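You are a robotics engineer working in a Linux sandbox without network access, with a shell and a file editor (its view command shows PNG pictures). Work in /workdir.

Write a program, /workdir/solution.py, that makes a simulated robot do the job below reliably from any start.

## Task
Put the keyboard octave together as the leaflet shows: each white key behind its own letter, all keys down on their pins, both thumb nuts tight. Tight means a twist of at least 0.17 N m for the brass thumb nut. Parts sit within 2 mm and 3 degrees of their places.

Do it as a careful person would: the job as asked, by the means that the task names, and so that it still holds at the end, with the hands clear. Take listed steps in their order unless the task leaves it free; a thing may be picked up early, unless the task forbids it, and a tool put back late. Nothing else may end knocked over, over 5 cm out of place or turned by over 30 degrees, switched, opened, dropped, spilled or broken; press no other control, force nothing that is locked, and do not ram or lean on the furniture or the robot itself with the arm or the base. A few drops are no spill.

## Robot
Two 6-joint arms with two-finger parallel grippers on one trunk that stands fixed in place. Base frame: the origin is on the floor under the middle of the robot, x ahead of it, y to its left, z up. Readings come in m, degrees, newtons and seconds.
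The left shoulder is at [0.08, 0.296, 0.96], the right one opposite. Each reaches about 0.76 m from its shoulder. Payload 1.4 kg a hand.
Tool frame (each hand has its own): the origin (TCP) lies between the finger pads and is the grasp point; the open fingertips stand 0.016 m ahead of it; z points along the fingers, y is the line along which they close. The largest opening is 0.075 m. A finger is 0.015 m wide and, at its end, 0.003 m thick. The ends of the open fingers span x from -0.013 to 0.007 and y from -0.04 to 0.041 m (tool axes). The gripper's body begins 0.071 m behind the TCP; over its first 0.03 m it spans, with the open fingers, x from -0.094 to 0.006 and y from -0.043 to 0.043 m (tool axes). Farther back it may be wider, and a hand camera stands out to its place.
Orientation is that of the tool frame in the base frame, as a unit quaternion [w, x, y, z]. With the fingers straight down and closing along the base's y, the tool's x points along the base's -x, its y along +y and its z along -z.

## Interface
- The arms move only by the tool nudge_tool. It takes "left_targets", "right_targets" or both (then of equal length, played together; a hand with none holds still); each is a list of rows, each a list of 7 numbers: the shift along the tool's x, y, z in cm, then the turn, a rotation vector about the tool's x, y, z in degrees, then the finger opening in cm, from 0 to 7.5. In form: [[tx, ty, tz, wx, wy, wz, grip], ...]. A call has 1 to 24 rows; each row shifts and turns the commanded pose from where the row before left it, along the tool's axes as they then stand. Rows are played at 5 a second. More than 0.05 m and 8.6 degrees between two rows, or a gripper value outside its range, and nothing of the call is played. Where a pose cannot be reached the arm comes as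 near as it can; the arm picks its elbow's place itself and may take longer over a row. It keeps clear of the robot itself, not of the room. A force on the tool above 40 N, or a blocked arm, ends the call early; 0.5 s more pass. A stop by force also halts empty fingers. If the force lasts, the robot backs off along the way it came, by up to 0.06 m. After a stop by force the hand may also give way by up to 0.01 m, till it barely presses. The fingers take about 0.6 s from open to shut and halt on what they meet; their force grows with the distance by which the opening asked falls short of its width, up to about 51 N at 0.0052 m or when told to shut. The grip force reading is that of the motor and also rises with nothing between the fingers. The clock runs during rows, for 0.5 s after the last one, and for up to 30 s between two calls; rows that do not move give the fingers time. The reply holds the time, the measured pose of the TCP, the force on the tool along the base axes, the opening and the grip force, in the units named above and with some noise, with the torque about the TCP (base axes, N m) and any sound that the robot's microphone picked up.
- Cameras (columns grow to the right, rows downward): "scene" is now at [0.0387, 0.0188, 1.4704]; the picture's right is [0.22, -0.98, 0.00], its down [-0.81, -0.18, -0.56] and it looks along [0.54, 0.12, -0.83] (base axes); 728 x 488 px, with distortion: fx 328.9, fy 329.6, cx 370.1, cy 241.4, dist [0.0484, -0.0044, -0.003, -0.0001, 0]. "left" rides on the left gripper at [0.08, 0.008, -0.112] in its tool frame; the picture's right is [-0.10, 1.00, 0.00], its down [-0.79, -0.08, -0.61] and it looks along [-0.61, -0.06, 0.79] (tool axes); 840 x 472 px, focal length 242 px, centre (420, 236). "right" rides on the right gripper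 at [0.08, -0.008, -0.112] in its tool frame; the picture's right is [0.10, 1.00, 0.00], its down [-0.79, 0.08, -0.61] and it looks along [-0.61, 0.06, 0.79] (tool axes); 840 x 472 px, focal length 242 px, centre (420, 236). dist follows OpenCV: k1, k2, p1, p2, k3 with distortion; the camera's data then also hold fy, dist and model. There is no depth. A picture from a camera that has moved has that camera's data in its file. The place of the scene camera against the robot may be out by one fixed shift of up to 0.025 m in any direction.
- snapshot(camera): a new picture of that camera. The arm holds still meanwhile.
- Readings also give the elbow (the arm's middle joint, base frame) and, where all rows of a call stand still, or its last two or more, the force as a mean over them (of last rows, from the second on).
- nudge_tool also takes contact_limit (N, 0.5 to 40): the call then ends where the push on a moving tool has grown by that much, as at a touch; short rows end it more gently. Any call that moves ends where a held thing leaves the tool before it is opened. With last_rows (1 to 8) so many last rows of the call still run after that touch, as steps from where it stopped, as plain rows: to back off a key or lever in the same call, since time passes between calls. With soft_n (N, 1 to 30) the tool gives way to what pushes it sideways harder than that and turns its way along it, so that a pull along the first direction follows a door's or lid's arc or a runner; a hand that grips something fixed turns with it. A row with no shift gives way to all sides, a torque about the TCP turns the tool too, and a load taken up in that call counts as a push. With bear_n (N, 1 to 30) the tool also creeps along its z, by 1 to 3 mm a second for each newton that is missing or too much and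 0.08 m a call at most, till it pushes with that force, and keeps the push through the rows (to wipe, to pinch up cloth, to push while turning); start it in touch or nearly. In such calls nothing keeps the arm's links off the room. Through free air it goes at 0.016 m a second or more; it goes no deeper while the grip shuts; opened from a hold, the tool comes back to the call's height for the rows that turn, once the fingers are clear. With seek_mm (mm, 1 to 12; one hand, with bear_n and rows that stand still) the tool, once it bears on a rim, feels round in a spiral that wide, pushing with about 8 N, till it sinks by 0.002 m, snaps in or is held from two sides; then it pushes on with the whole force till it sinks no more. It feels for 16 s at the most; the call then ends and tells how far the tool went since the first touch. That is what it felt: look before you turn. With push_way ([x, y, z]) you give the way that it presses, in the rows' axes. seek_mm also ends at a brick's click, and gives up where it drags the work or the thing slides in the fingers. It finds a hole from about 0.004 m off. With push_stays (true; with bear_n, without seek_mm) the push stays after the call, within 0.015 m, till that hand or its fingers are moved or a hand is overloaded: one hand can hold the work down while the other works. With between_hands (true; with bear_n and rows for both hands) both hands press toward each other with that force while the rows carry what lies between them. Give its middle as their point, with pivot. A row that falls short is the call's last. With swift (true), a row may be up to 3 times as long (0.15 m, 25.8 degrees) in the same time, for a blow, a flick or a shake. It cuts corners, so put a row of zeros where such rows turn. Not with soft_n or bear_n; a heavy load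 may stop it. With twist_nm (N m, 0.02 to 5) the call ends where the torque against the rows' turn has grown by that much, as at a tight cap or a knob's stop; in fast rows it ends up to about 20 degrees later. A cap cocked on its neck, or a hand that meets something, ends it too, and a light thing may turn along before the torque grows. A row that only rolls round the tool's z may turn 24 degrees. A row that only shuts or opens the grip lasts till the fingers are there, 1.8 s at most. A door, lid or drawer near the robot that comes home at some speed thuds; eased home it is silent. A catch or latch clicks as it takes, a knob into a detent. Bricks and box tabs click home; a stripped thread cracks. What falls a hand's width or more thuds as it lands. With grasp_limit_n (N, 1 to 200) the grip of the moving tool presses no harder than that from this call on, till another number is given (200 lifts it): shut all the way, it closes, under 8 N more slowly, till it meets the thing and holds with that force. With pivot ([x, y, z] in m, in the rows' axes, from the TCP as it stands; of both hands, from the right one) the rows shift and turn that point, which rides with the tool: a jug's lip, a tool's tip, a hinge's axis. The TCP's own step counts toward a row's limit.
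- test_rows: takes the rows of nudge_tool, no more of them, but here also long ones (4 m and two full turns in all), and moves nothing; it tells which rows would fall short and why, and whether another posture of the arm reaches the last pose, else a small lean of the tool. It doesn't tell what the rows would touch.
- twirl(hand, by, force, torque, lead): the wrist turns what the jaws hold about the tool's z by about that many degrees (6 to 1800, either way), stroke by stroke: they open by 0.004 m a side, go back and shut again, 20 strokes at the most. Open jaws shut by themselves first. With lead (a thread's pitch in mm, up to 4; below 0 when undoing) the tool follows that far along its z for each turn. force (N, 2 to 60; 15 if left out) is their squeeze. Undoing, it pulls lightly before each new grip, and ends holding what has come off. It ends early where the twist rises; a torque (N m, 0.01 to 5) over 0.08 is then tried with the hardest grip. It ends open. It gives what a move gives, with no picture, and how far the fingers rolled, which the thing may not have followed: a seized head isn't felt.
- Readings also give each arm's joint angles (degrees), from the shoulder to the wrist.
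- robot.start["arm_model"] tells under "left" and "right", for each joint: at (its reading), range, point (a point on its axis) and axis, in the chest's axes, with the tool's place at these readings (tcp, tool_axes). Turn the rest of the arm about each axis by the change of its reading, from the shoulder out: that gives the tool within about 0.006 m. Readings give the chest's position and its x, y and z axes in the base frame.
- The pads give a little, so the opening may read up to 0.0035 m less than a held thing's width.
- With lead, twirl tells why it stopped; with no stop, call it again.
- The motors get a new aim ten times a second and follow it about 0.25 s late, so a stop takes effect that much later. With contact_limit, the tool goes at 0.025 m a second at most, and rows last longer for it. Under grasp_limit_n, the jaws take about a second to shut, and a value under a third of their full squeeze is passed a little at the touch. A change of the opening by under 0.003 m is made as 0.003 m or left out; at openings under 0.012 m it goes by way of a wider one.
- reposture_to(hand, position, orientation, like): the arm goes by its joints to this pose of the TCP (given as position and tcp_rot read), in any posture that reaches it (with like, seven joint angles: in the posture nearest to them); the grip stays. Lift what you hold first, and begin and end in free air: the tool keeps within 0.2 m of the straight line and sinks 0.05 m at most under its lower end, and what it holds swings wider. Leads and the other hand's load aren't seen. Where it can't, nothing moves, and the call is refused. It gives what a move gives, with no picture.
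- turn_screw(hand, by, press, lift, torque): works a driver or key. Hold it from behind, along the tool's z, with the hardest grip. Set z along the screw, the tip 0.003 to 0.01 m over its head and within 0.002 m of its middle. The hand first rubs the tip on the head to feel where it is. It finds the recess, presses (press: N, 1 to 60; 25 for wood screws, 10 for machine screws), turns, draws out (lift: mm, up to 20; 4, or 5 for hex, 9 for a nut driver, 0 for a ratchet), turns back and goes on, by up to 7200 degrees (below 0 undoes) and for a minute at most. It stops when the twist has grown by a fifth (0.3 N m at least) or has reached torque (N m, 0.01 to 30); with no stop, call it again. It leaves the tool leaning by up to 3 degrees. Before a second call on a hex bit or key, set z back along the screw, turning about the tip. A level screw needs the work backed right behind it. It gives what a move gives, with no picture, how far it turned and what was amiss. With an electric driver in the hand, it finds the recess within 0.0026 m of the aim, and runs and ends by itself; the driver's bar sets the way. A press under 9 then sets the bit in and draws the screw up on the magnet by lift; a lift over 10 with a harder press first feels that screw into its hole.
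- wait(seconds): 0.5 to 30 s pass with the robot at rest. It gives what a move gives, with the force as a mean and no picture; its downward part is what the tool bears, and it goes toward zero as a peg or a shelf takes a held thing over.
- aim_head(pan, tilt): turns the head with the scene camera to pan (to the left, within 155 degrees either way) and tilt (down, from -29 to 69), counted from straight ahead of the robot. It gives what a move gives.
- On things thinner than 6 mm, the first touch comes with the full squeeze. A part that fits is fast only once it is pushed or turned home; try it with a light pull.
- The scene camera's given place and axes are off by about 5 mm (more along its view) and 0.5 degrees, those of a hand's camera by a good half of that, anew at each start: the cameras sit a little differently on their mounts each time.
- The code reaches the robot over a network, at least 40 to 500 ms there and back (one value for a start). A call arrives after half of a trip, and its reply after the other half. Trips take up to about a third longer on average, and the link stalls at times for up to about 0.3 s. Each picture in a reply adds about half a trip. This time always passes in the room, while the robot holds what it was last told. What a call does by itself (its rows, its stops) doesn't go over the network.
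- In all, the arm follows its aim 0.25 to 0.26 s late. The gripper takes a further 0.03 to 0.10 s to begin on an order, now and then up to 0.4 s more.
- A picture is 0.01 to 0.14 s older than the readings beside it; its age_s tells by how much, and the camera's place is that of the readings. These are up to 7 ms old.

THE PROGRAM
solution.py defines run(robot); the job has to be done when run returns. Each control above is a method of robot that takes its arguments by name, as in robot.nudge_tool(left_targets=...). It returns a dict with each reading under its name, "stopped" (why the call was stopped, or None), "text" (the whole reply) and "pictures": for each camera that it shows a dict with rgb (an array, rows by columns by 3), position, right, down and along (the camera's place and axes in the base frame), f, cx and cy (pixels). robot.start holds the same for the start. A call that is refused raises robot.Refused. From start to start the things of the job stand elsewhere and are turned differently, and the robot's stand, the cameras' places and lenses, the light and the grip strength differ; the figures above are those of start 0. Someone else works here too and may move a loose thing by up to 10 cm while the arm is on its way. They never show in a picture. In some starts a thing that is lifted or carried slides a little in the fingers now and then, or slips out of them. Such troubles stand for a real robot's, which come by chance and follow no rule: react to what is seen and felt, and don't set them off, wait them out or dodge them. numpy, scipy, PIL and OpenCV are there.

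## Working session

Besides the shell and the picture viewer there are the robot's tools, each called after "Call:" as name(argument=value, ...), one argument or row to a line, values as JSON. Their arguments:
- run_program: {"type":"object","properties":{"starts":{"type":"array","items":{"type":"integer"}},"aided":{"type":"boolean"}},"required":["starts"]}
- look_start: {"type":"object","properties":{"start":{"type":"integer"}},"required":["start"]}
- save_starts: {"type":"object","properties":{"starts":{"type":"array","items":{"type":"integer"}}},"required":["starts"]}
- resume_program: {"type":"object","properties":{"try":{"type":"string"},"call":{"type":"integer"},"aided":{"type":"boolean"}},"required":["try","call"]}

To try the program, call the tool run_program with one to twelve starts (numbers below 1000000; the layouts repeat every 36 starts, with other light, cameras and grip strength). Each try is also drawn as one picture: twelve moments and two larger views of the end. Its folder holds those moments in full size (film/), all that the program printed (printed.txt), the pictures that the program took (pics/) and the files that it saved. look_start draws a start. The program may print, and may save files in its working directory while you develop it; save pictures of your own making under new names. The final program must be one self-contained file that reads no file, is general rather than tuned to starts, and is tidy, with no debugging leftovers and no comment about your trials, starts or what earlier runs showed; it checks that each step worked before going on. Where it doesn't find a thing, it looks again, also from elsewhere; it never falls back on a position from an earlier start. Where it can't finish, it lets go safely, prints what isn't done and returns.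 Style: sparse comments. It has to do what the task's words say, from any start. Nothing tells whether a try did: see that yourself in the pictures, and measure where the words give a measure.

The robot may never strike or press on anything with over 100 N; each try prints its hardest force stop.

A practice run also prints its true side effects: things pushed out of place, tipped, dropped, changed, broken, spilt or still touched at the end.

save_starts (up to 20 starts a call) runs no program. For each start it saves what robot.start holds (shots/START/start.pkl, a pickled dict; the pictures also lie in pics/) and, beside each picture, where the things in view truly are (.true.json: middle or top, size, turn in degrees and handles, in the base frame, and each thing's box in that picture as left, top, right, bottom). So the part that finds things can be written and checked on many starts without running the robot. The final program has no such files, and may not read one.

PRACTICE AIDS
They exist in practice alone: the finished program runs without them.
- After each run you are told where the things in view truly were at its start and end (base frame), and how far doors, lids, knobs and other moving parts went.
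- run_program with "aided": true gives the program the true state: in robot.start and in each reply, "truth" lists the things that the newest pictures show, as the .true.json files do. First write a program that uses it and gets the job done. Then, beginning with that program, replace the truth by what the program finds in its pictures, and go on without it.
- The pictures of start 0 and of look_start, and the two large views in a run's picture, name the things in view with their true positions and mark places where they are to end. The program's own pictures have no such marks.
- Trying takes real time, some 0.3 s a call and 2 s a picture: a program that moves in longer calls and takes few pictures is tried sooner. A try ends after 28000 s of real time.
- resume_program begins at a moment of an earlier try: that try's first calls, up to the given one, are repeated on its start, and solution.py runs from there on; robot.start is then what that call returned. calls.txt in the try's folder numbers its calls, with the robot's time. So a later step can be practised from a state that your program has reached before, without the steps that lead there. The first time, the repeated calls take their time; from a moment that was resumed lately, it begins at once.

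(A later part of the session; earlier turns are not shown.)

```bash
cd /workdir && wc -l src/*.py && cat src/j_job.py | sed -n 1,520p
```

```text
   174 src/a_geo.py
   178 src/b_shapes.py
   266 src/c_vis.py
    92 src/d_kin.py
   263 src/e_arm.py
   110 src/f_see.py
   319 src/g_plan.py
   298 src/h_map.py
   786 src/j_job.py
  2486 total


# ---------------------------------------------------------------- the job

TIP = np.array([6.0, 0.0, 17.0])
PARKED = np.array([-78.0, 6.0, 92.0, 70.0, 90.0, 0.0])
OUTLOOKS = [(-30, 0, 150, 0, 15, 75), (-50, 40, 130, -25, 25, 30), (-60, -40, 130, 25, 5, 75), (-20, 20, 125, -10, 35, 14),
            (-70, 0, 170, 40, 10, 50), (-50, 0, 130, -40, 10, 75)]
IN_HAND = np.r_[2.0, 0.5, 2.0, np.radians([0.5, 2.0, 0.5])]
DETOURS = [(0, 0), (0, 0), (-0.9, 0), (0.9, 0), (0, 0.8), (0, -0.8), (-1.8, 0), (1.8, 0), (-1, 1), (1, -1), (-1, -1), (1, 1)]
ON_STUDS = ("cheek", "rail", "nut")
RASTER = np.c_[np.interp(range(44), [0, 5, 36, 43], [0, 1, -1, 0]), np.r_[np.resize([1, 1, 1, -1, -1, -1], 42), 0, 0]]
STROKE_PACE = np.array([2.0, 2.5, 4.0, 7.0, 9.0, 16.0])
NUT_GAP, THREAD, TWIST = 40.0, 1.0, 0.32
NEAREST = 450.0  # x to which the frame is drawn
STUD_OFFSET = 0.65  # mm by which a stud lies nearer and farther out than it seems when only the keys beside it show


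class Mislaid(Trouble):
    """A thing is not where it was thought to be."""


class Absent(Mislaid):
    """A part that was fitted doesn't show on its seat."""


def flat(t):
    """The nearest pose that lies level on the table."""
    return shift(*t[:2, 3], TABLE) @ turn(z=heading(t))


def fitting(kind):
    """The part's first hole, a point at its other end, the heights at which these meet something,
    and the height at which the fingers let go."""
    if kind == "cheek":
        return (0, 0, 0), (DOWEL_X - STUD_X, 0, 0), STUD_TOP - BOARD, 18.5, 11.5
    if kind == "rail":
        return (-STUD_Y, 0, 0), (STUD_Y, 0, 0), STUD_TOP - CHEEK_TOP, STUD_TOP - CHEEK_TOP, 3.0
    if kind == "nut":
        return (0, 0, 0), (0, 0, 0), STUD_TOP - RAIL_TOP, 0.0, 0.0
    return (0, 0, 0), (-75 if kind == "black" else -120, 0, 0), PIN_TOP - FELT, 16.0, 6.8 if kind == "F" else 0.5


class Hand(Arm):
    """An arm at work on the bench."""

    def __init__(self, robot, name, bench):
        super().__init__(robot, name)
        self.bench, self.parked, self.frame_fix = bench, False, EYE
        self.target = self.held = self.grasp = self.origin = None

    def points(self):
        out = hand_points(self, max(self.opening, self.grip))
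        return out if self.held is None else np.vstack([out, apply(self.held.local, hull_points(self.held.kind))])

    def travel(self, goal):
        """Goes to a pose or to joint readings, raised by the shoulder as far as it takes to clear everything."""
        end = goal if goal.ndim == 1 else self.joints(goal, 1.0)
        if end is None:
            raise Trouble(f"the {self.name} arm can't reach its goal")
        relief, points, lift = self.bench.relief(), self.points(), np.zeros(6)
        way = np.linspace(self.q, end, 30)
        while lift[1] > -24 and relief.room(np.array([self.model(q + lift) for q in way]), points, 2).min() < 10:
            lift[1] -= 1.5
        self.parked, self.load = False, np.zeros(6)
        self.swing(*([way[0] + lift, end + lift, end] if lift.any() else [end]))
        self.check_hold()

    def park(self):
        if not self.parked:
            self.swing(self.q - [0, np.clip((980 - self.pose[2, 3]) / 8, 0, 22), 0, 0, 0, 0], PARKED)
            self.parked = True

    def widest(self, goal, openings):
        """The first of these openings at which the hand has room at a pose."""
        relief = self.bench.relief(self.target)
        return next((o for o in openings if relief.room(goal[None], hand_points(self, o + 3))[0] > 0), openings[-1])

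    def calibrate(self):
        """Learns the errors of the arm and its camera from pictures of the fingers and the bare frame."""
        frame, shots, sights, agreeing = self.bench.frame, [], [], 0
        centre = frame.world[:3, 3]
        bearing = np.degrees(np.arctan2(*(centre - self.chain.points[0])[1::-1]))
        for x, y, z, yaw, tilt, opening in OUTLOOKS:
            goals = (shift(*centre) @ turn(z=0.6 * bearing) @ shift(x - back, y, z) @ grip_axes(yaw, tilt) for back in range(0, 300, 20))
            end = next((q for q in map(self.joints, goals) if q is not None), None)
            if end is not None:
                self.grip, self.parked = opening, False
                self.swing(end)
                shots.append((*self.look((20, 4)), self.q, self.opening))
        if len(shots) < 4:
            raise Trouble("the frame is out of reach")
        fit_mount(self, [(shot[0], shot[4]) for shot in shots])
        for view, tool, hand, q, _ in shots:
            tool.local = tool.prior = self.model(q)
            find_hand(view, tool, frame, [hand], (17, 3.2) if len(sights) < 2 else (5, 1.2))
            fit([(view, [frame], [hand])], (2, 1.5, 1.5))
            if frame.score > 0.7:
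                sights.append((q, tool))
                agreeing = fit_arm(self, sights)
        self.park()
        if agreeing < 4:
            raise Mislaid(f"the {self.name} camera doesn't make out the frame")

    def locate(self, part, reach):
        """Looks at a part on the table and ties the arm's model to it. It is False if the part lies in another way."""
        view, tool, hand = self.look()
        tool.sigma, expected = None, part.middle
        seen, as_thought = recognise(view, part, reach, [hand, self.bench.frame])
        if seen.score < (0.75 if seen.kind in TIPPED else 0.6) or seen.seen < 12:
            self.bench.doubts.append(expected)
            raise Mislaid(f"the {describe(part.kind)} is not where it was")
        error = shift(*expected - seen.middle)
        self.fix, part.local, part.kind, part.shape = error @ self.fix, error @ seen.local, seen.kind, seen.shape
        if part.kind in TIPPED:
            self.bench.fallen.add(base(part.kind))
        if part.kind in LETTERS and view.shows(apply(seen.world, [(DOT_X, 0, 17)]), [hand])[0]:
            misses = hue_misses(view, seen, LETTERS)
            if misses[LETTERS.index(part.kind)] > misses.min() + 10:
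                raise Mislaid(f"the {describe(part.kind)} has another key's dot")
        return as_thought

    def pick(self, part, grasp):
        """Takes a part from the table. It is False if the part turns out to lie in another way."""
        goal, self.fix, self.target = part.world @ grasp.pose, EYE, part
        self.grip = self.widest(shift(z=35) @ goal, [60, 45, grasp.width + 12])
        self.travel(shift(z=40) @ goal)
        if not self.locate(part, 15):
            return False
        self.grip = self.widest(part.world @ grasp.pose, grasp.width + np.array([20, 15, 10]))
        self.move(shift(z=max(16, 32 - grasp.tip)) @ part.world @ grasp.pose, pace=15)
        self.locate(part, 4)
        goal = part.world @ grasp.pose
        self.move(shift(z=12) @ goal, goal, pace=8)
        self.settle(goal, TIP, (2, 1.5, 0.9, 1.5, 1.5, 1.5), tries=6)
        self.squeeze(0)
        x, _, z = (inv(self.pose @ inv(grasp.pose)) @ part.world)[:3, 3]
        self.bench.loose.remove(part)
        self.held, self.grasp = Part(part.kind, inv(grasp.pose) @ shift(x, 0, z)), grasp
        self.origin = part.world, self.fix
        self.check_hold()
        self.rise(30)
        self.held.merit = 1.0
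        self.find_held(*self.look())
        if abs((grasp.pose @ self.held.local)[2, 3]) > 5.5:
            raise Mislaid(f"the {describe(part.kind)} sits badly in the fingers")
        return True

    def grips(self):
        return abs(self.opening + 1 - self.grasp.width) < 3

    def lose(self):
        """Notes that the held part has left the fingers, and may lie on any face."""
        self.bench.fallen.add(base(self.held.kind))
        self.held = None

    def check_hold(self):
        if self.held is not None and not self.grips():
            name = describe(self.held.kind)
            self.lose()
            raise Mislaid(f"the {name} is not between the fingers")

    def find_held(self, view, tool, hand, least=0.45):
        """Finds how the part lies in the fingers, and searches if it has slid.

        A black key merges with the dark slot under it, so its first sighting stands till its front has plainly moved."""
        self.check_hold()
        held, sigma, found, screens = self.held, tool.sigma, [], [hand, self.bench.frame]
        dark, firm = held.kind == "black", 0.01 if held.parent else np.array([0.35, 1, 0.35, 1, 0.4, 1])
        held.parent, tool.sigma, front = tool, None, [(-76.5, 0, 0), (-71.5, 0, 27.8)]
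        x, _, z, _, pitch, _ = twist(self.grasp.pose @ held.local)
        start, before = inv(self.grasp.pose) @ untwist(np.array([x, 0, z, 0, pitch, 0])), view.pixels(apply(held.world, front))
        for reach, handicap in ((0, 0), (6, 0.035), (22, 0.08)):
            held.local, held.sigma = (held.local, IN_HAND * firm) if dark and not reach else (start, IN_HAND)
            held.prior = held.local
            if reach:
                find(view, held, [], screens, [(reach, 1.25), (0, 0), (0.6 * reach, 1.5), (0, 0), (reach, 2), (0, 0)])
                moved = np.abs(view.pixels(apply(held.world, front)) - before)[:, 1].min() > 2.5
                handicap += dark * (0.06 if moved else 0.4)
            else:
                fit([(view, [held], screens)], (3, 2, 1.5))
            found.append((held.score - handicap, held.local))
            if reach and max(score for score, _ in found) > 0.85 * held.merit:
                break
        held.score, held.local = max(found, key=lambda item: item[0])
        held.merit, tool.sigma = max(held.score, 0.9 * held.merit), sigma
        if held.score < least - 0.1 * dark:
            raise Trouble(f"the {describe(held.kind)} can't be made out in the fingers")

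    def let_go(self):
        self.held = None
        self.relax()
        self.squeeze(self.grasp.width + 5)
        self.rise(36, 10)

    def touch_down(self, place, push):
        """Lowers the held part to a pose on the table, aiming deeper by push. It tells the pose that it has then."""
        self.travel(shift(z=35) @ place @ inv(self.held.local))
        self.find_held(*self.look(), least=0.0)
        goal, middle = place @ inv(self.held.local), apply(self.held.local, middle_of(self.held.kind))
        self.move(shift(z=12) @ goal, pace=10)
        self.settle(shift(z=12) @ goal, middle, (2, 2, 3, 1, 1, 1), tries=5)
        self.move(shift(z=-push) @ goal, pace=5, learn=False)
        return self.pose @ self.held.local

    def set_down(self, place, anyhow=False):
        kind, lying = self.held.kind, self.touch_down(place, 4)
        if apply(lying, middle_of(kind))[2] > TABLE + 7.5 and not anyhow:
            self.bench.ground = self.bench.ground & ~footprint(Part(kind, place))
            raise Mislaid(f"something lies where the {describe(kind)} was to go")
        self.bench.loose.append(Part(kind, flat(lying)))
        self.let_go()

    def turn_over(self, place):
        """Leans a tipped part on its next face, and draws the lower finger out from under it."""
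        kind, lying = self.held.kind, self.touch_down(place, 9)
        self.bench.loose.append(Part(righted(kind), flat(lying @ inv(leaning(kind)))))
        tool = self.pose
        self.lose()
        self.squeeze(self.grasp.width + 5)
        self.move(shift(*unit(tool[:3, 2] * [1, 1, 0]) * -20 * abs(tool[2, 1])) @ tool, pace=4, learn=False)
        self.rise(45, 10)

    def hand_over(self, taker, place, grasp, rest):
        """Holds a tipped key upright in the air, till the other hand has it by its sides and can lay it to rest."""
        kind, self.fix = self.held.kind, EYE
        self.travel(place @ inv(self.held.local))
        self.settle(place @ inv(self.held.local), TIP, (5, 5, 5, 2, 2, 2), tries=4)
        self.find_held(*self.look(), least=0.0)
        goal = shift(z=-2) @ self.pose @ self.held.local @ RESTS[kind] @ grasp.pose
        taker.grip, taker.grasp, taker.origin = 36, grasp, (rest, EYE)
        try:
            taker.travel(shift(z=50) @ goal)
            taker.move(goal, pace=8)
            taker.settle(goal, TIP, (2, 1.5, 1.5, 2, 2, 2), tries=5)
            taker.squeeze(0)
            if not taker.grips():
                raise Mislaid("the black key doesn't pass from hand to hand")
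        except Trouble:
            taker.withdraw()
            taker.park()
            raise
        self.held, taker.held = None, Part(base(kind), inv(grasp.pose))
        taker.held.merit = 1.0
        self.squeeze(self.grasp.width + 20)
        self.move(self.pose @ shift(z=-85), pace=10)
        self.park()
        taker.find_held(*taker.look(), least=0.0)
        taker.set_down(rest)

    def withdraw(self):
        """Lays what is held where it came from, and takes the open fingers clear."""
        if self.held is not None and self.grips():
            self.rise(np.clip(TABLE + 85 - (self.pose @ self.held.local)[2, 3], 1, 70), 8)
            place, self.fix = self.origin
            self.set_down(place, True)
        elif not self.parked:
            if self.held is not None:
                self.lose()
            self.squeeze(max(self.grip, self.opening + 6))
            self.rise(40)

    def drag(self, part, first, last):
        """Draws a part nearer with the shut fingers on its top."""
        self.grip, self.fix, self.target = 50, EYE, part
        spot = apply(inv(part.world) @ first, TIP)
        self.travel(shift(z=30) @ first)
        if not self.locate(part, 15):
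            return
        first = shift(*apply(part.world, spot) - apply(first, TIP)) @ first
        self.squeeze(0)
        self.move(shift(z=6) @ first, pace=10)
        self.settle(shift(z=6) @ first, TIP, (2, 2, 2, 3, 3, 3), tries=5)
        self.move(shift(z=-8) @ first, pace=6, learn=False)
        self.follow([self.joints(shift(z=-8) @ between(first, last, s), 0.0) for s in paces(first, last, 10, True)], learn=False)
        self.rise(35)

    def sight(self, wide=False, screens=()):
        """Looks at the frame and what is held, and ties the arm's model to the frame."""
        view, tool, hand = self.look((4.0, 0.8) if wide else (2.0, 0.4))
        frame, guess, found = self.bench.frame, tool.local, []
        screens = [hand, *screens] + ([] if self.held is None else [Node(self.held.local, self.held.shape, tool, margin=1.0)])
        for reach in (0, 7.5, 15)[wide:]:
            seen = Node(frame.world, frame.shape, sigma=np.r_[3, 3, 3, np.radians([0.5, 0.5, 1])])
            tool.local, tool.sigma, sigma = guess, None, tool.sigma
            if reach:
                find(view, seen, [], screens, [(reach, 1.25), (reach, 1.25), (4, 2), (0, 0), (0, 0), (reach / 6, 1.2)])
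            tool.local = tool.prior = frame.world @ inv(seen.world) @ guess
            tool.sigma, bodies = sigma, self.bench.bodies()
            fit([(view, bodies, screens)], (4, 2.5, 1.5, 1.5))
            found.append((np.average([b.score for b in bodies], weights=[b.seen + 0.01 for b in bodies]), tool.local))
            if found[-1][0] > (0.78 if reach else 0.87):
                break
        frame.score, tool.local = max(found, key=lambda item: item[0])
        if frame.score < 0.6:
            raise Mislaid("the frame is not where it was")
        self.frame_fix = self.fix = tool.local @ inv(self.pose) @ self.fix
        if self.held is not None:
            self.find_held(view, tool, hand)
        return view, hand

    def align(self, place, point, scale, glide=False, rounds=5):
        """Brings a point of the held part to where it is when the part has this pose."""
        for _ in range(rounds):
            goal, at = place @ inv(self.held.local), apply(self.held.local, point)
            if np.abs(self.miss(goal, at, scale, glide)[0]).max() < 1.3:
                return
            if np.abs(self.miss(goal, at, (3, 3, 4, 2.5, 2.5, 2.5))[0]).max() > 1:
                self.move(goal, pace=6, learn=False)
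            self.settle(goal, at, scale, glide, 2 * rounds)
            self.sight()

    def spot(self, point, seat):
        """How far a point of the held part is from its place."""
        return apply(inv(seat) @ self.pose @ self.held.local, point) - point

    def outward(self, place):
        return unit((place[:3, 3] - self.chain.points[0]) * [1, 1, 0])

    def work_down(self, place, hole, end=None):
        """Lowers the held part to a pose, and rubs it about under a light push while one of its holes catches."""
        rub, bias, point, outward = [], np.zeros(3), apply(place, hole), self.outward(place @ shift(*hole))
        for size in (-4, 5, -6, -6, 0):
            goal = shift(*bias) @ place @ inv(self.held.local)
            self.follow(self.path([goal], 2.5) + self.reachable([move @ goal for move in rub]), learn=False)
            self.sight()
            spot = self.spot(hole, place)
            if spot[2] > 2.8:
                bias = np.clip(bias - place[:3, :2] @ np.clip(1.5 * spot[:2], -2, 2), -4, 4) * [1, 1, 0]
                rub = [shift(*size * slow * outward + 3.2 * fast * np.cross(UP, outward)) for slow, fast in RASTER]
            elif end is not None and self.spot(end, place)[2] > 2.8:
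                bias *= 0.5
                rub = [shift(*size / 2 * slow * place[:3, 0]) @ about(point, turn(z=1.3 * fast)) for slow, fast in RASTER]
            else:
                return True
        return False

    def thread(self, seat):
        """Gets the held part's first hole over its pin."""
        kind = self.held.kind
        hole, _, meets, _, _ = fitting(kind)
        lean, depth = about(hole, turn(y=-3.0 * (kind == "rail"))), 8.5 if kind == "nut" else 5.0
        self.fix = self.frame_fix
        self.travel(seat @ shift(z=meets + 14) @ lean @ inv(self.held.local))
        self.sight(wide=True)
        for x, y in DETOURS:
            arc, touch = self.arc(apply(self.held.local, hole)), seat @ shift(x, y, meets) @ lean
            self.align(shift(*arc * 3 / arc[2]) @ touch, hole, (0.5, 0.42, 1.2, 1.2, 1.2, 0.7), True)
            self.dip(apply(self.held.local, hole), seat[2, 3] + meets - 3)
            if kind in ON_STUDS:
                self.work_down(shift(z=-depth) @ touch, hole)
            else:
                if self.spot(hole, seat)[2] < meets - 0.8:
                    self.lower(shift(z=-depth) @ touch @ inv(self.held.local), apply(self.held.local, hole), 1.5, 6)
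                self.sight()
            spot = self.spot(hole, seat)
            if spot[2] < meets - depth + (2.8 if kind == "nut" else 2.5) and np.abs(spot[:2]).max() < 4:
                return
            self.move(shift(z=4.5) @ touch @ inv(self.held.local), pace=5, learn=False)
            self.sight()
        raise Trouble(f"the {describe(kind)} doesn't go onto its pin")

    def pass_ledge(self, seat, detour, hole, end=None):
        """Works the held part past the shoulders of its studs. A part that has caught is first lifted and aimed anew."""
        ledge, aimed = SHANK_TOP - (inv(self.bench.frame.world) @ seat)[2, 3], detour @ seat
        if max(self.spot(point, seat)[2] for point in (hole, end or hole)) < ledge - 3.2:
            return True
        if detour[:2, 3].any():
            self.move(aimed @ shift(z=ledge + 3) @ inv(self.held.local), pace=5, learn=False)
            self.sight()
            self.align(aimed @ shift(z=ledge + 3), hole, (0.7, 0.5, 1.5, 1.0, 1.0, 0.5), rounds=2)
        return self.work_down(aimed @ shift(z=ledge - 6), hole, end)

    def seat(self, seat):
        """Turns the threaded part about its pin till it is in line, and lowers it."""
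        kind = self.held.kind
        hole, end, _, meets, rest = fitting(kind)
        length = end[0] - hole[0]
        lean = shift(z=-8) @ about(hole, turn(y=-2.4)) if kind == "rail" else EYE
        for side, inward in ((0, 0), (0, 1), (0.7, 2), (-0.7, -0.5), (1.4, 1.5), (-1.4, 0.5)):
            nearer = shift(*-inward * self.outward(seat))
            if kind == "cheek" and not self.pass_ledge(seat, nearer, hole):
                continue
            x, y, _ = np.clip(self.spot(hole, seat), -1.2, 1.2) * (kind != "rail")
            lined = seat @ shift(x, y) @ about(hole, turn(z=np.degrees((side - y) / length)))
            if self.spot(end, seat)[2] > meets - 2.5 or kind not in ON_STUDS:
                self.align(lined @ shift(z=meets + 2.5) @ lean, hole, (1.6, 1.0, 1.5, 1.3, 1.0, np.degrees(0.5 / abs(length))), rounds=3)
            if kind in ON_STUDS and self.spot(end, seat)[2] > meets - 4 and not self.work_down(lined @ shift(z=meets - 6), hole, end):
                continue
            if kind == "rail" and not self.pass_ledge(lined, nearer, hole, end):
                continue
            if self.spot(hole, seat)[2] > rest + 2:
                self.lower(lined @ shift(z=rest) @ inv(self.held.local), apply(self.held.local, hole), push=3 if kind == "cheek" else 9)
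                self.sight()
            if max(self.spot(hole, seat)[2], self.spot(end, seat)[2]) < {"cheek": 14.8, "F": 9.8}.get(kind, 7.5):
                return
        raise Trouble(f"the {describe(kind)} doesn't go down")

    def insert(self, seat):
        kind = self.held.kind
        side = np.sign((inv(self.bench.frame.world) @ seat)[1, 3])
        aimed = seat @ shift(-STUD_OFFSET, STUD_OFFSET * side) if kind == "cheek" else seat
        self.thread(aimed)
        if kind != "nut":
            self.seat(aimed)

    def inspect(self, kind, seat, wide=False):
        """The pose of the part fitted last against its seat."""
        part, seated, others = Part(kind, seat), Part(kind, seat), self.bench.bodies()[:-1]
        part.sigma, seated.sigma = np.r_[1, 1, 4, np.radians([1, 3, 1])], 2 * PLAY
        view, hand = self.sight(wide, [Node(seat, part.shape, margin=3.0)])
        fit([(view, [seated], others + [hand])], (2, 1.5))
        find(view, part, others, [hand], [(0, 0), (0, 0), (10, 1), (0, 0), (5, 1), (0, 0)])
        if seated.score > part.score - {"nut": 0.0, "black": 0.16}.get(kind, 0.1):
            part = seated
        lying = inv(seat) @ part.world
        if part.score < 0.5 or lying[2, 3] < -4:
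            raise Absent(f"the {describe(kind)} is not on its seat")
        return lying

    def press(self, point):
        """Pushes down on a point with the shut fingers."""
        yaw = heading(self.bench.frame.world)
        ways = [(aside, tilt) for aside in (0, -20, 20, -40, 40) for tilt in range(12, 50, 6)]
        goals = np.array([finger_pose(*point, yaw + aside, tilt) for aside, tilt in ways])
        goal = goals[np.argmin(strain(self, goals, 0) + [abs(aside) / 60 + tilt / 40 for aside, tilt in ways])]
        self.travel(shift(z=30) @ goal)
        self.sight(wide=True)
        self.squeeze(0)
        self.move(shift(z=16) @ goal, pace=12)
        self.settle(shift(z=16) @ goal, TIP, (2, 1, 2, 3, 3, 3), tries=6)
        self.move(shift(z=-16) @ goal, pace=5, learn=False)
        self.move(shift(z=36) @ goal, pace=12)

    def confirm(self, kind, seat):
        """Makes sure that the part fitted last is down, and presses it if it isn't."""
        hole, end = fitting(kind)[:2]
        self.grip, self.fix, wide = 60, self.frame_fix, self.parked
        if wide:
            self.travel(shift(z=np.random.default_rng().uniform(25, 40)) @ seat @ self.grasp.pose)
        for attempt in range(4):
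            self.squeeze(60)
            heights = apply(self.inspect(kind, seat, wide), [hole, end])[:, 2]
            if heights.max() < (2.0 if kind in ON_STUDS else 1.5) + 0.5 * attempt:
                return
            spot = np.add(hole, np.subtract(end, hole) * (0.3 if heights[0] > heights[1] else 0.6))
            self.press(apply(seat, (*spot[:2], np.vstack(SHAPES[kind].corners)[:, 2].max())))
        raise Trouble(f"the {describe(kind)} stays up")

    def span(self, seat, grasp, relief):
        """The widest range of turns about a stud that the hand can make with this grasp, from its counterclockwise end."""
        turns = np.arange(110, -111, -5)
        tools = np.array([seat @ turn(z=a) @ grasp.pose for a in turns])
        free = np.minimum(self.slack(tools), self.slack(shift(z=30) @ tools)) > 6
        free &= relief.room(shift(z=8) @ tools, hand_points(self, NUT_GAP)) > 0
        runs = np.split(turns, np.nonzero(np.diff(free))[0] + 1)[int(not free[0])::2]
        return max(runs, key=len, default=turns[:1])

    def stroke(self, place, first, last, haste, **options):
        """Turns the hand about the upright axis of a place, as fast as the joints keep to it."""
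        turns = np.linspace(first, last, int(abs(last - first) / 4) + 2)
        path = np.array(self.reachable([place @ turn(z=a) @ self.grasp.pose for a in turns]))
        rows = np.r_[0, np.cumsum(np.abs(np.diff(path, axis=0) / STROKE_PACE).max(1)) / haste]
        count = int(rows[-1]) + 2
        marks = np.r_[0.4, np.arange(1.0, count), count - np.array([0.45, 0.12, 0])] / count * rows[-1]
        self.follow(np.array([np.interp(marks, rows, q) for q in path.T]).T, False, swift=True, **options)

    def twist_at(self, place):
        """The clockwise twist about the upright axis of a place, with the friction of the joints."""
        return self.moment[2] + np.cross((self.pose - place)[:3, 3] / 1000, self.force)[2]

    def wrench(self, place, last, idle):
        """Turns the held nut on in small steps, and tells how much twist it has taken beyond the idle one."""
        now, felt = heading(inv(place) @ self.pose @ inv(self.grasp.pose)), [0.0, 0.0]
        for angle in np.arange(now - 2.5, max(last, now - 45), -2.5):
            q, onward = self.reachable([place @ turn(z=a) @ self.grasp.pose for a in (angle, angle - 1)])
            self.play([self.lead(q, np.sign(onward - q))] * 4)
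            felt = sorted(felt + [(self.twist_at(place) - idle) * self.grips()])
            if felt[-2] > TWIST:
                break
        self.relax()
        return felt[-2]

    def spin(self, place, first, last, haste, idle):
        """One stroke with the held nut. It is False if the twist has cut it short."""
        try:
            self.stroke(place, first, last, haste, twist_nm=0.25)
        except Stopped:
            return False
        idle.append(self.twist_at(place))
        return True

    def tighten(self, seat, grasp, first, last):
        """Turns a nut down stroke by stroke, till it lies on the rail and has taken the twist in two grips running."""
        self.grasp, self.grip, self.fix, idle = grasp, NUT_GAP, self.frame_fix, [0.1]
        self.travel(seat @ shift(z=28) @ turn(z=first) @ grasp.pose)
        height = self.inspect("nut", seat, True)[2, 3]
        self.move(seat @ shift(z=height + 2) @ turn(z=first) @ grasp.pose, pace=10)
        astray, firm = False, 0
        for count in range(int(10 * 360 / (first - last))):
            if count % 4 == 0 or astray or firm:
                height = self.inspect("nut", seat)[2, 3]
            place = seat @ shift(z=max(height - 0.5, 1.5))
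            self.settle(place @ turn(z=first) @ grasp.pose, TIP, (1.8, 1.8, 1.5, 2, 2, 6), tries=3 + 3 * firm)
            self.squeeze(0)
            if not self.grips():
                raise Mislaid("the thumb nut is not between the fingers")
            if firm or not self.spin(place, first, last, 1.0 if height > 1.2 else 0.75, idle):
                firm = firm + 1 if self.wrench(place, last, np.median(idle)) > 0.75 * TWIST else 0
            reached = inv(place) @ self.pose @ inv(grasp.pose)
            self.squeeze(NUT_GAP)
            if firm > 1 and height < 0.2 + 0.4 * firm:
                return self.rise(36)
            if firm > 4:
                raise Trouble("the thumb nut jams before it is down")
            astray = np.linalg.norm(reached[:2, 3]) > 2.5
            height = max(height - (first - heading(reached)) / 360 * THREAD, 0)
            self.stroke(place @ shift(z=1.5), heading(reached), first, 1.4)
        raise Trouble("the thumb nut doesn't get tight")
```

```bash
cd /workdir && sed -n 520,790p src/j_job.py
```

```text
    def pull_frame(self, goal):
        """Slides the bare frame to a pose, holding it by two of its front pins."""
        frame, self.fix = self.bench.frame, self.frame_fix
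        grasp = self.grasp = pinch(self, [frame.world, goal])[1]
        self.grip = 62
        self.travel(shift(z=45) @ frame.world @ grasp.pose)
        self.sight(wide=True)
        self.move(shift(z=14) @ frame.world @ grasp.pose, pace=10)
        self.sight()
        self.move(frame.world @ grasp.pose, pace=6)
        self.settle(frame.world @ grasp.pose, TIP, (1.5, 1.5, 0.8, 2, 2, 1.5))
        self.squeeze(0)
        if self.grips():
            self.haul(goal @ inv(frame.world) @ self.pose)
        self.squeeze(62)
        self.rise(45)


def pinch(arm, places):
    """The cost and the grasp with which an arm holds the frame best at all these places."""
    grasps = [Grasp(-48.5, FELT + 1.8, tilt, 50.6) for tilt in range(8, 50, 4)]
    return min(((strain(arm, np.array(places) @ g.pose, g.width).max() + g.cost, g) for g in grasps), key=lambda item: item[0])


def describe(kind):
    names = {"black": "black key", "cheek": "cheek block", "rail": "stop rail", "nut": "thumb nut"}
    return names.get(base(kind), f"key {base(kind)}")


class Job:
    def __init__(self, robot):
        self.robot, self.bench, self.done, self.absences = robot, Bench(), 0, 0
        self.last, self.failed = None, []
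        self.hands = [Hand(robot, name, self.bench) for name in ("left", "right")]

    def only(self, hand):
        for other in self.hands:
            if other is not hand:
                other.park()
        return hand

    def scene(self):
        picture = self.robot.snapshot(camera="scene")["pictures"]["scene"]
        return View(picture, Node(self.bench.head_fix @ camera_pose(picture)))

    def survey(self):
        """Finds the frame and the parts anew."""
        bench, (pan, tilt) = self.bench, self.robot.start["head pan, tilt"]
        self.only(None)
        bench.memory, bench.loose, before = bench.loose, [], bench.frame and bench.frame.world
        for aside in (0, 15, -15):
            if aside:
                self.robot.aim_head(pan=pan + aside, tilt=tilt)
            chart = Chart(self.scene())
            if not bench.find_frame(chart):
                continue
            first = bench.table is None
            if first:
                bench.level(chart.view, [bench.frame])
                bench.find_table(chart)
            bench.find_parts(chart)
            if first:
                bench.level(chart.view, bench.things(bench.leaflet))
                bench.find_table(chart)
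                bench.find_ground(chart)
            if not bench.missing():
                break
        if aside:
            self.robot.aim_head(pan=pan, tilt=tilt)
        if bench.table is None:
            raise Trouble("the frame is not to be seen")
        if before is not None and np.linalg.norm((bench.frame.world - before)[:3, 3]) > 4:
            for hand in self.hands:
                hand.frame_fix = EYE

    def scan(self, kinds):
        """Looks the table over with the hand cameras till parts of these kinds show."""
        for hand, bearing in [(hand, side * angle) for angle in (-25, 0, 20) for hand, side in zip(self.hands, (1, -1))]:
            self.only(hand).fix, hand.grip = EYE, 75
            hand.travel(shift(*hand.chain.points[0][:2], TABLE) @ turn(z=bearing) @ shift(430, 0, 200) @ grip_axes(0, 25))
            view, _, screen = hand.look()
            self.bench.find_parts(Chart(view, [screen]))
            if all(kinds.count(kind) <= sum(base(part.kind) == kind for part in self.bench.loose) for kind in kinds):
                return True
        return False

    def calibrate(self, hand):
        before = self.bench.frame.world
        self.only(hand).calibrate()
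        if not self.bench.find_frame(Chart(self.scene())) or np.linalg.norm((self.bench.frame.world - before)[:3, 3]) > 4:
            raise Mislaid("the frame has been moved")
        return True

    def planner(self, kind, relief, ground, parking=False):
        for hand in self.hands:
            hand.fix = EYE
        holds = [(hand, grasp) for hand in self.hands for grasp in grasps_of(kind)]
        for hand, grasp in holds:
            stages = [stage for other, tried, stage in self.failed if hand is other and np.allclose(grasp.pose, tried)]
            grasp.cost, grasp.seating = grasp.cost + 1.5 * stages.count("pick"), 2.0 * stages.count("seat")
        return Planner(holds, kind, relief, ground, parking)

    def carry(self, part, leg, seat):
        """Does one leg of a part's way, to a resting place or to its seat."""
        _, hand, grasp, part.local, place = leg
        self.failed.append([hand, grasp.pose, "pick"])
        if self.only(hand).pick(part, grasp):
            if place is None:
                self.failed[-1][2] = "seat"
                self.fit(hand, seat)
            elif place[2, 2] > 0.9:
                hand.set_down(place)
            elif base(part.kind) == "black":
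                self.pass_on(hand, place, seat)
            else:
                hand.turn_over(place)
        self.failed.pop()

    def pass_on(self, giver, place, seat):
        taker = next(hand for hand in self.hands if hand is not giver)
        planner = self.planner("black", self.bench.relief(), self.bench.ground, True)
        planner.holds += [(taker, grasp) for grasp in taking_grasps()]
        upright, (costs, rests) = place @ RESTS[giver.held.kind], planner.routes(seat, 2)
        options = [(cost + strain(taker, (upright @ grasp.pose)[None], 0)[0], grasp, rest)
                   for cost, grasp, rest in zip(costs[::-1], taking_grasps()[::-1], rests[::-1])]
        cost, grasp, rest = min(options, key=lambda option: option[0])
        if not np.isfinite(cost):
            raise Trouble("there is no room to lay the black key down")
        giver.hand_over(taker, place, grasp, rest)

    def fit(self, hand, seat):
        options = seat @ alike(hand.held.kind)
        tools = options @ hand.grasp.pose
        seat = options[np.argmin(strain(hand, tools, hand.grasp.width) + hand.stretch(tools))]
        hand.insert(seat)
        self.bench.count(self.done + 1)
        self.last = hand, inv(self.bench.frame.world) @ seat
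        hand.let_go()

    def fit_next(self):
        bench = self.bench
        _, kind, seat = bench.todo[0]
        seat, legs = bench.frame.world @ seat, []
        parts = [part for part in bench.loose if base(part.kind) == kind]
        parts.sort(key=lambda part: (part.kind in TIPPED, part.middle[0]))
        if not parts:
            if self.scan([kind]):
                return
            bench.fallen.add(kind)
            raise Mislaid(f"no {describe(kind)} is to be seen")
        planners = [self.planner(part.kind, bench.relief(part), bench.ground) for part in parts]
        for part, planner in zip(parts, planners):
            if legs and (legs[-1][1][0] < 4 or part.kind in TIPPED):
                break
            leg = planner.carry(part.world, seat)
            legs += [(part, leg)] if leg else []
        if legs:
            return self.carry(*min(legs, key=lambda item: item[1][0]), seat)
        for part, planner in zip(parts, planners):
            way = planner.drag(part.world)
            if way:
                self.only(way[0]).drag(part, *way[1:])
                return self.survey()
        raise Trouble(f"the {describe(kind)} is out of reach")

    def finish(self):
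        """Sees the part fitted last home."""
        (kind, seat), (hand, turned), frame = self.bench.fitted[-1], self.last, self.bench.frame.world
        if kind != "nut":
            return self.only(hand).confirm(kind, frame @ turned)
        relief = self.bench.relief()
        options = [(arm.span(frame @ seat, grasp, relief), arm, grasp) for arm in self.hands for grasp in grasps_of(kind) if grasp.final]
        turns, hand, grasp = max(options, key=lambda option: len(option[0]) - 8 * option[2].cost)
        if len(turns) < 8:
            raise Trouble("the thumb nut is out of reach")
        self.only(hand).tighten(frame @ seat, grasp, turns[0], turns[-1])
        self.survey()

    def advance(self):
        """Takes the next step with the part whose turn it is. It is True once that part is home."""
        if len(self.bench.fitted) == self.done:
            return self.fit_next()
        try:
            self.finish()
        except Absent:
            self.absences += 1
            if self.absences % 2 == 0:
                self.bench.count(self.done)
            raise
        self.done, self.absences, self.failed = self.done + 1, 0, []
        return True

    def fetch_frame(self):
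        """Clears a lane and draws the frame within easy reach of both arms."""
        bench, options = self.bench, []
        here = bench.frame.world
        if here[0, 3] > NEAREST + 15 and bench.missing():
            self.scan([kind for _, kind, _ in bench.todo])
        for x in np.r_[np.arange(NEAREST, here[0, 3] - 15, 6.0), here[0, 3]]:
            goal = Part("frame", shift(x - here[0, 3]) @ here)
            lane = widen(Relief.patch(np.vstack([apply(t, goal.shape.corners[0]) for t in (here, goal.world)])), 6)
            blockers = [p for p in bench.loose if x < here[0, 3] and Relief.sample(lane, p.world[None], hull_points(p.kind))[0].any()]
            if x == here[0, 3] or bench.table[footprint(goal)].all():
                options.append((((x + 10 - NEAREST) / 25) ** 2 + 2 * len(blockers), goal, lane, blockers))
        for _, goal, lane, blockers in sorted(options, key=lambda option: option[0]):
            for part in sorted(blockers, key=lambda item: item.kind != "rail")[:1]:
                seat = next(seat for _, kind, seat in bench.todo if kind == base(part.kind))
                planner = self.planner(part.kind, bench.relief(part, [goal]), bench.ground & ~widen(lane, 6), True)
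                leg = planner.carry(part.world, goal.world @ seat, bench.relief(part))
                if leg:
                    return self.carry(part, leg, goal.world @ seat)
            if not blockers:
                if goal.world[0, 3] == here[0, 3]:
                    return True
                self.only(min(self.hands, key=lambda hand: pinch(hand, [here, goal.world])[0])).pull_frame(goal.world)
                self.survey()
                return bench.frame.world[0, 3] < goal.world[0, 3] + 12

    def persist(self, step, *arguments):
        """Repeats a step till it is done, and looks round again after each trouble."""
        troubles, upset = 0, False
        for _ in range(30):
            try:
                if upset:
                    for hand in self.hands:
                        hand.withdraw()
                    self.survey()
                upset = False
                if step(*arguments):
                    return
            except (Trouble, ValueError) as trouble:
                troubles, upset = troubles + 1, True
                if troubles > 8:
                    raise
                print(f"Looking again: {trouble}.")
        raise Trouble("a step doesn't come to an end")

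    def prepare(self):
        for hand in self.hands:
            hand.resume()
        self.survey()
        for hand in self.hands:
            self.persist(self.calibrate, hand)
        self.persist(self.fetch_frame)

    def assemble(self):
        while self.done < len(seats()):
            self.persist(self.advance)
        self.only(None)

    def give_up(self):
        for hand in self.hands:
            for action in (hand.withdraw, hand.withdraw, hand.park):
                with suppress(Exception):
                    action()


def run(robot):
    job = Job(robot)
    try:
        job.prepare()
        job.assemble()
        print("The keyboard octave is together, and both thumb nuts are tight.")
    except Exception as trouble:
        job.give_up()
        print(f"Stopped because {trouble}. Not done: {', '.join(name for name, _, _ in seats()[job.done:])}.")
```

```bash
cd /workdir && cat src/e_arm.py
```

```text
MOUNTS = {"left": (79.79, 7.67, -110.8, -28.44, -31.38, 91.77), "right": (80.11, -7.82, -110.6, -30.57, -27.71, 81.12)}
FRICTION = np.array([0.4, 1.5, 1.0, 1.1, 0.85, 0.75])  # degrees by which a moving joint trails its aim
SHAKE = np.array([0.13, 0.05, 0.05, 0.05, 0.05, 0.05])  # degrees by which a small step may be out
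BULGES = np.array([(80, 0, -112, 1), (-35, 45, -85, 1), (-35, -45, -85, 1), (0, 0, 0, 1), (-45, 0, -160, 1)])
TRUNK = 193.0
ROW_UNITS = np.r_[np.full(3, 0.1), np.full(3, np.degrees(1))]
CHOICES = [np.nonzero([n >> i & 1 for i in range(6)])[0] for n in range(1, 64)]


class Stopped(Trouble):
    """The robot ended a move early."""


def between(a, b, share):
    return a @ untwist(twist(inv(a) @ b) * share)


def paces(a, b, pace, ease):
    """Shares of the way between two poses, one for each row."""
    step = inv(a) @ b
    count = int(max(np.linalg.norm(step[:3, 3]), 4.5 * angle_of(step)) / pace) + 1
    return np.r_[np.arange(1.0, count), count - np.array([0.45, 0.12, 0.0] if ease else [0.0])] / count


class Arm:
    """One arm with the model of its errors. Its poses are true ones, in the world that the cameras see."""

    def __init__(self, robot, name):
        start = robot.start
        self.robot, self.name = robot, name
        chest = pose(np.array(start["chest position"]) * 1000, np.array(start["chest axes"]).T)
        self.chain = Chain(start["arm_model"][name], chest)
        self.mount = untwist(np.r_[MOUNTS[name][:3], np.radians(MOUNTS[name][3:])])
        self.offsets, self.base, self.fix = np.zeros(6), EYE, EYE
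        self.read(start)
        self.aim, self.sent, self.grip, self.load = self.q, self.chain.forward(self.q), 75.0, np.zeros(6)
        self.lags = np.c_[np.zeros(6), FRICTION, np.zeros(6)]
        self.doubt = np.array([np.diag([0.5, 0.3, 0.3 * (0 < i < 4)]) ** 2 for i in range(6)])
        self.stick = np.full((6, 2), 0.25)

    def read(self, reply):
        name = self.name
        q = np.array(reply[name + "_joint angles"])[JOINTS]
        read = read_pose(reply[name + "_position"], reply[name + "_tcp_rot"])
        tool = self.chain.forward(q)
        weights = np.r_[np.full(3, 1 / 0.05), np.full(3, 1 / np.radians(0.05))]
        miss = np.r_[read[:3, 3] - tool[:3, 3], rotvec(read[:3, :3] @ tool[:3, :3].T)] * weights
        jac = self.chain.rates(q) * weights[:, None]
        self.q = q + np.linalg.solve(jac.T @ jac + np.eye(6) / 0.035 ** 2, jac.T @ miss)
        self.opening, self.reply = reply[name + "_opening"] * 1000, reply
        self.force, self.moment = np.array(reply[name + "_force"]), np.array(reply[name + "_moment"])

    def model(self, q):
        return self.fix @ self.base @ self.chain.forward(q + self.offsets)

    @property
    def pose(self):
        return self.model(self.q)

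    def joints(self, goal, slack=4.0):
        """The joint readings at which the tool has this pose, or None if it is out of easy reach."""
        q = self.chain.solve(inv(self.fix @ self.base) @ goal)
        if q is None:
            return None
        return q - self.offsets if self.chain.slack(q - self.offsets) > slack else None

    def slack(self, goals):
        """Degrees to spare at each of these poses. There are none where the hand would meet the trunk."""
        goals = inv(self.fix @ self.base) @ goals
        clear = (goals[:, 0] @ BULGES.T).min(1) > TRUNK
        return np.where(clear, self.chain.slack(self.chain.guess(goals) - self.offsets), -1.0)

    def stretch(self, goals):
        """What it costs that the elbow is nearly straight at these poses, where small steps come out badly."""
        elbow = self.chain.guess(inv(self.fix @ self.base) @ goals)[:, 2] - self.offsets[2]
        return (np.maximum(60 - np.nan_to_num(elbow), 0) / 10) ** 2

    def rates(self, point):
        back = self.fix @ self.base
        rates = self.chain.rates(self.q + self.offsets, apply(inv(back), point))
        return np.vstack([back[:3, :3] @ rates[:3], back[:3, :3] @ rates[3:]])

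    def features(self, q, way):
        reach = np.linalg.norm((self.chain.forward(q)[:3, 3] - self.chain.points[0])[:2])
        return np.c_[np.ones(6), way * np.ones(6), np.full(6, (reach - 400) / 100)]

    def lead(self, q, way=0.0):
        """The aim that brings the joints to q against gravity and friction, coming this way."""
        return q + self.load + (self.lags * self.features(q, way)).sum(1)

    def call(self, control, **arguments):
        """The reply of a control, or None if it is refused."""
        try:
            self.read(getattr(self.robot, control)(**arguments))
        except self.robot.Refused:
            return None
        return self.reply

    def rows(self, start, end, size):
        """The rows from one aim to the next. The robot takes two decimals, so the rest is carried over."""
        goal = self.chain.forward(end)
        step = twist(inv(self.sent) @ goal) * ROW_UNITS * np.any(start != end)
        count = int(max(np.linalg.norm(step[:3]) / 4.9, np.linalg.norm(step[3:]) / 8.5) / size) + 1
        if count == 1:
            self.sent = self.sent @ untwist(step.round(2) / ROW_UNITS)
            return [[*step.round(2), self.grip / 10]]
        stops = np.linspace(start, end, count + 1)
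        return [row for a, b in zip(stops, stops[1:]) for row in self.rows(a, b, size)]

    def play(self, aims, **options):
        size = 3 if options.get("swift") else 1
        rows = np.array([row for a, b in zip([self.aim, *aims], aims) for row in self.rows(a, b, size)])
        for part in np.array_split(rows, (len(rows) + 23) // 24):
            reply = self.call("nudge_tool", **{self.name + "_targets": part.tolist()}, **options)
            if not reply or reply["stopped"] or "out of reach" in reply["text"]:
                self.resume()
                raise Stopped(f"the {self.name} arm stopped ({reply and reply['stopped'] or 'out of reach'})")
        self.aim = aims[-1]

    def resume(self):
        """Makes the aim known, at the start and after the robot has changed it."""
        self.load = np.zeros(6)
        self.aim = self.lead(self.q)
        t = self.chain.forward(self.aim)
        if not self.call("reposture_to", hand=self.name, position=(t[:3, 3] / 1000).tolist(),
                         orientation=np.roll(Rotation.from_matrix(t[:3, :3]).as_quat(), 1).tolist(),
                         like=self.reply[self.name + "_joint angles"]):
            self.aim = self.q
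        self.sent = self.chain.forward(self.aim)

    def squeeze(self, opening):
        self.grip = float(np.clip(opening, 0, 75))
        self.play([self.aim] * 3)

    def follow(self, path, learn=True, **options):
        """Leads the joints through these readings, and learns how far they trail."""
        way, last, aims = np.zeros(6), self.q, []
        for q in path:
            way, last = np.clip(way + (q - last) / 0.3, -1, 1), q
            aims.append(self.lead(q, way))
        self.play(aims + aims[-1:] + [self.lead(last)], **options)
        for i, x in enumerate(self.features(last, way)):
            if learn and abs(way[i]) == 1:
                gain = self.doubt[i] @ x / (x @ self.doubt[i] @ x + 0.3 ** 2)
                self.lags[i] += gain * np.clip(last[i] - self.q[i], -1.5, 1.5)
                self.doubt[i] += np.diag([0.06, 0.02, 0.0]) ** 2 - np.outer(gain, x @ self.doubt[i])

    def reachable(self, poses):
        path = [self.joints(goal, 1.0) for goal in poses]
        if any(q is None for q in path):
            raise Trouble(f"the {self.name} arm can't reach along its way")
        return path

    def path(self, goals, pace):
        return self.reachable([between(here, goal, share) for here, goal in zip([self.pose, *goals], goals)
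                               for share in paces(here, goal, pace, goal is goals[-1])])

    def move(self, *goals, pace=30.0, **options):
        """Goes through these poses along straight lines."""
        self.follow(self.path(goals, pace), **options)

    def swing(self, *stops, pace=34.0):
        """Goes through these joint readings, easing into each."""
        path = [self.q]
        for q in stops:
            first = path[-1]
            path += [first + (q - first) * share for share in paces(self.model(first), self.model(q), pace, True)]
        self.follow(path[1:])

    def rise(self, height, pace=12.0):
        """Goes straight up, or by the shoulder where that is out of reach."""
        goal = shift(z=height) @ self.pose
        if self.joints(goal, 1.5) is None or self.chain.slack(self.q) < 1.5:
            self.swing(self.q + np.eye(6)[1] * height / self.arc(np.zeros(3))[2], pace=pace)
        else:
            self.move(goal, pace=pace)

    def haul(self, goal, pace=8.0):
        """Goes to a pose against a load, and then lets the joints go slack."""
        path = self.path([goal], pace)
        for q in path + path[-1:]:
            self.follow([q], learn=False)
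            self.load = np.clip(self.load + 0.6 * (q - self.q), -9, 9)
        self.relax()

    def relax(self):
        self.load = np.zeros(6)
        self.play([self.lead(self.q)] * 2)

    def arc(self, point):
        """How a point of the tool moves for each degree of the shoulder."""
        return self.rates(apply(self.pose, point))[:3, 1]

    def dip(self, point, floor):
        """Brings a point of the tool to a height with the shoulder alone, so that it keeps to a known arc."""
        q = self.q.copy()
        for _ in range(3):
            q[1] += (floor - apply(self.pose, point)[2]) / self.arc(point)[2]
            self.follow(np.linspace(self.q, q, 5)[1:], learn=False)
            if apply(self.pose, point)[2] < floor + 1.0:
                return True
        return False

    def lower(self, goal, point, spare=1.0, push=9.0):
        """Goes down to a pose, and aims deeper by up to push while a point of the tool stays above it."""
        extra = 0.0
        while True:
            self.move(shift(z=-extra) @ goal, pace=5.0, learn=False)
            short = (apply(self.pose, point) - apply(goal, point))[2]
            if short < spare or extra >= push:
                return short < spare
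            extra = min(extra + max(short, 2.0), push)

    def step(self, change):
        """Moves joints by small angles, with a short pulse of their aims that breaks the friction."""
        way, before = np.sign(change), self.q
        side = (np.arange(6), (way > 0).astype(int))
        pulse = self.lead(before, way) + way * (self.stick[side] + np.minimum(np.abs(change) / 0.55, 1.0 + np.abs(change)))
        self.play([self.lead(before)] * int(np.abs(self.lead(before) - self.aim).max() > 0.3) + [pulse, self.lead(before + change)])
        moved = (self.q - before) * way
        short = np.where(moved < 0.03, np.minimum(np.abs(change), 0.2) + 0.1, np.abs(change) - moved)
        self.stick[side] = np.clip(self.stick[side] + np.abs(way) * np.clip(short, -0.35, 0.35), -0.6, 1.3)
        stray = (self.q - before) * (moved <= 0)
        self.load = np.clip(self.load - np.clip(stray, -0.8, 0.8) * (np.abs(stray) > 0.45), -3, 3)

    def miss(self, goal, point, scale, glide=False):
        """How far a point of the tool is from its goal in units of scale, and what the joints do about it.

        With glide, the level part is what will be left after a dip."""
        here, weights = self.pose, np.diag(1 / np.r_[scale[:3], np.radians(scale[3:])])
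        miss = np.r_[apply(goal, point) - apply(here, point), rotvec(goal[:3, :3] @ here[:3, :3].T)]
        rates = self.rates(apply(here, point))
        if glide:
            weights[:2, 2] = -np.diag(weights)[:2] * rates[:2, 1] / rates[2, 1]
        return weights @ miss, weights @ rates

    def correct(self, miss, jac):
        """One step against a miss, with those joints that promise the least error."""
        noise, options = (jac ** 2).sum(0), []
        for chosen in CHOICES:
            part, change = jac[:, chosen], np.zeros(6)
            change[chosen] = np.linalg.solve(part.T @ part + np.diag(noise[chosen]) * 0.02, part.T @ miss)
            cost = ((miss - jac @ change) ** 2).sum() + noise[chosen] @ (SHAKE[chosen] ** 2 + (0.15 * change[chosen]) ** 2)
            options.append((cost, change))
        change = min(options, key=lambda option: option[0])[1]
        self.step(change * min(1.0, 1.5 / np.abs(change).max()))

    def settle(self, goal, point, scale, glide=False, tries=12):
        """Steps till a point of the tool is within scale (mm and degrees, world axes) of its goal."""
        for _ in range(tries):
            miss, jac = self.miss(goal, point, scale, glide)
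            if np.abs(miss).max() < 1:
                break
            self.correct(miss, jac)
        self.stick = 0.25 + 0.8 * (self.stick - 0.25)

    def look(self, sigma=(2.0, 0.4)):
        """A picture of the hand camera, the node of the tool and the node of the hand that hides things."""
        tool = Node(self.pose, sigma=spread(*sigma))
        picture = self.robot.snapshot(camera=self.name)["pictures"][self.name]
        return View(picture, Node(self.mount, parent=tool)), tool, Node(EYE, hand_shape(self.opening), tool, margin=1.5)
```

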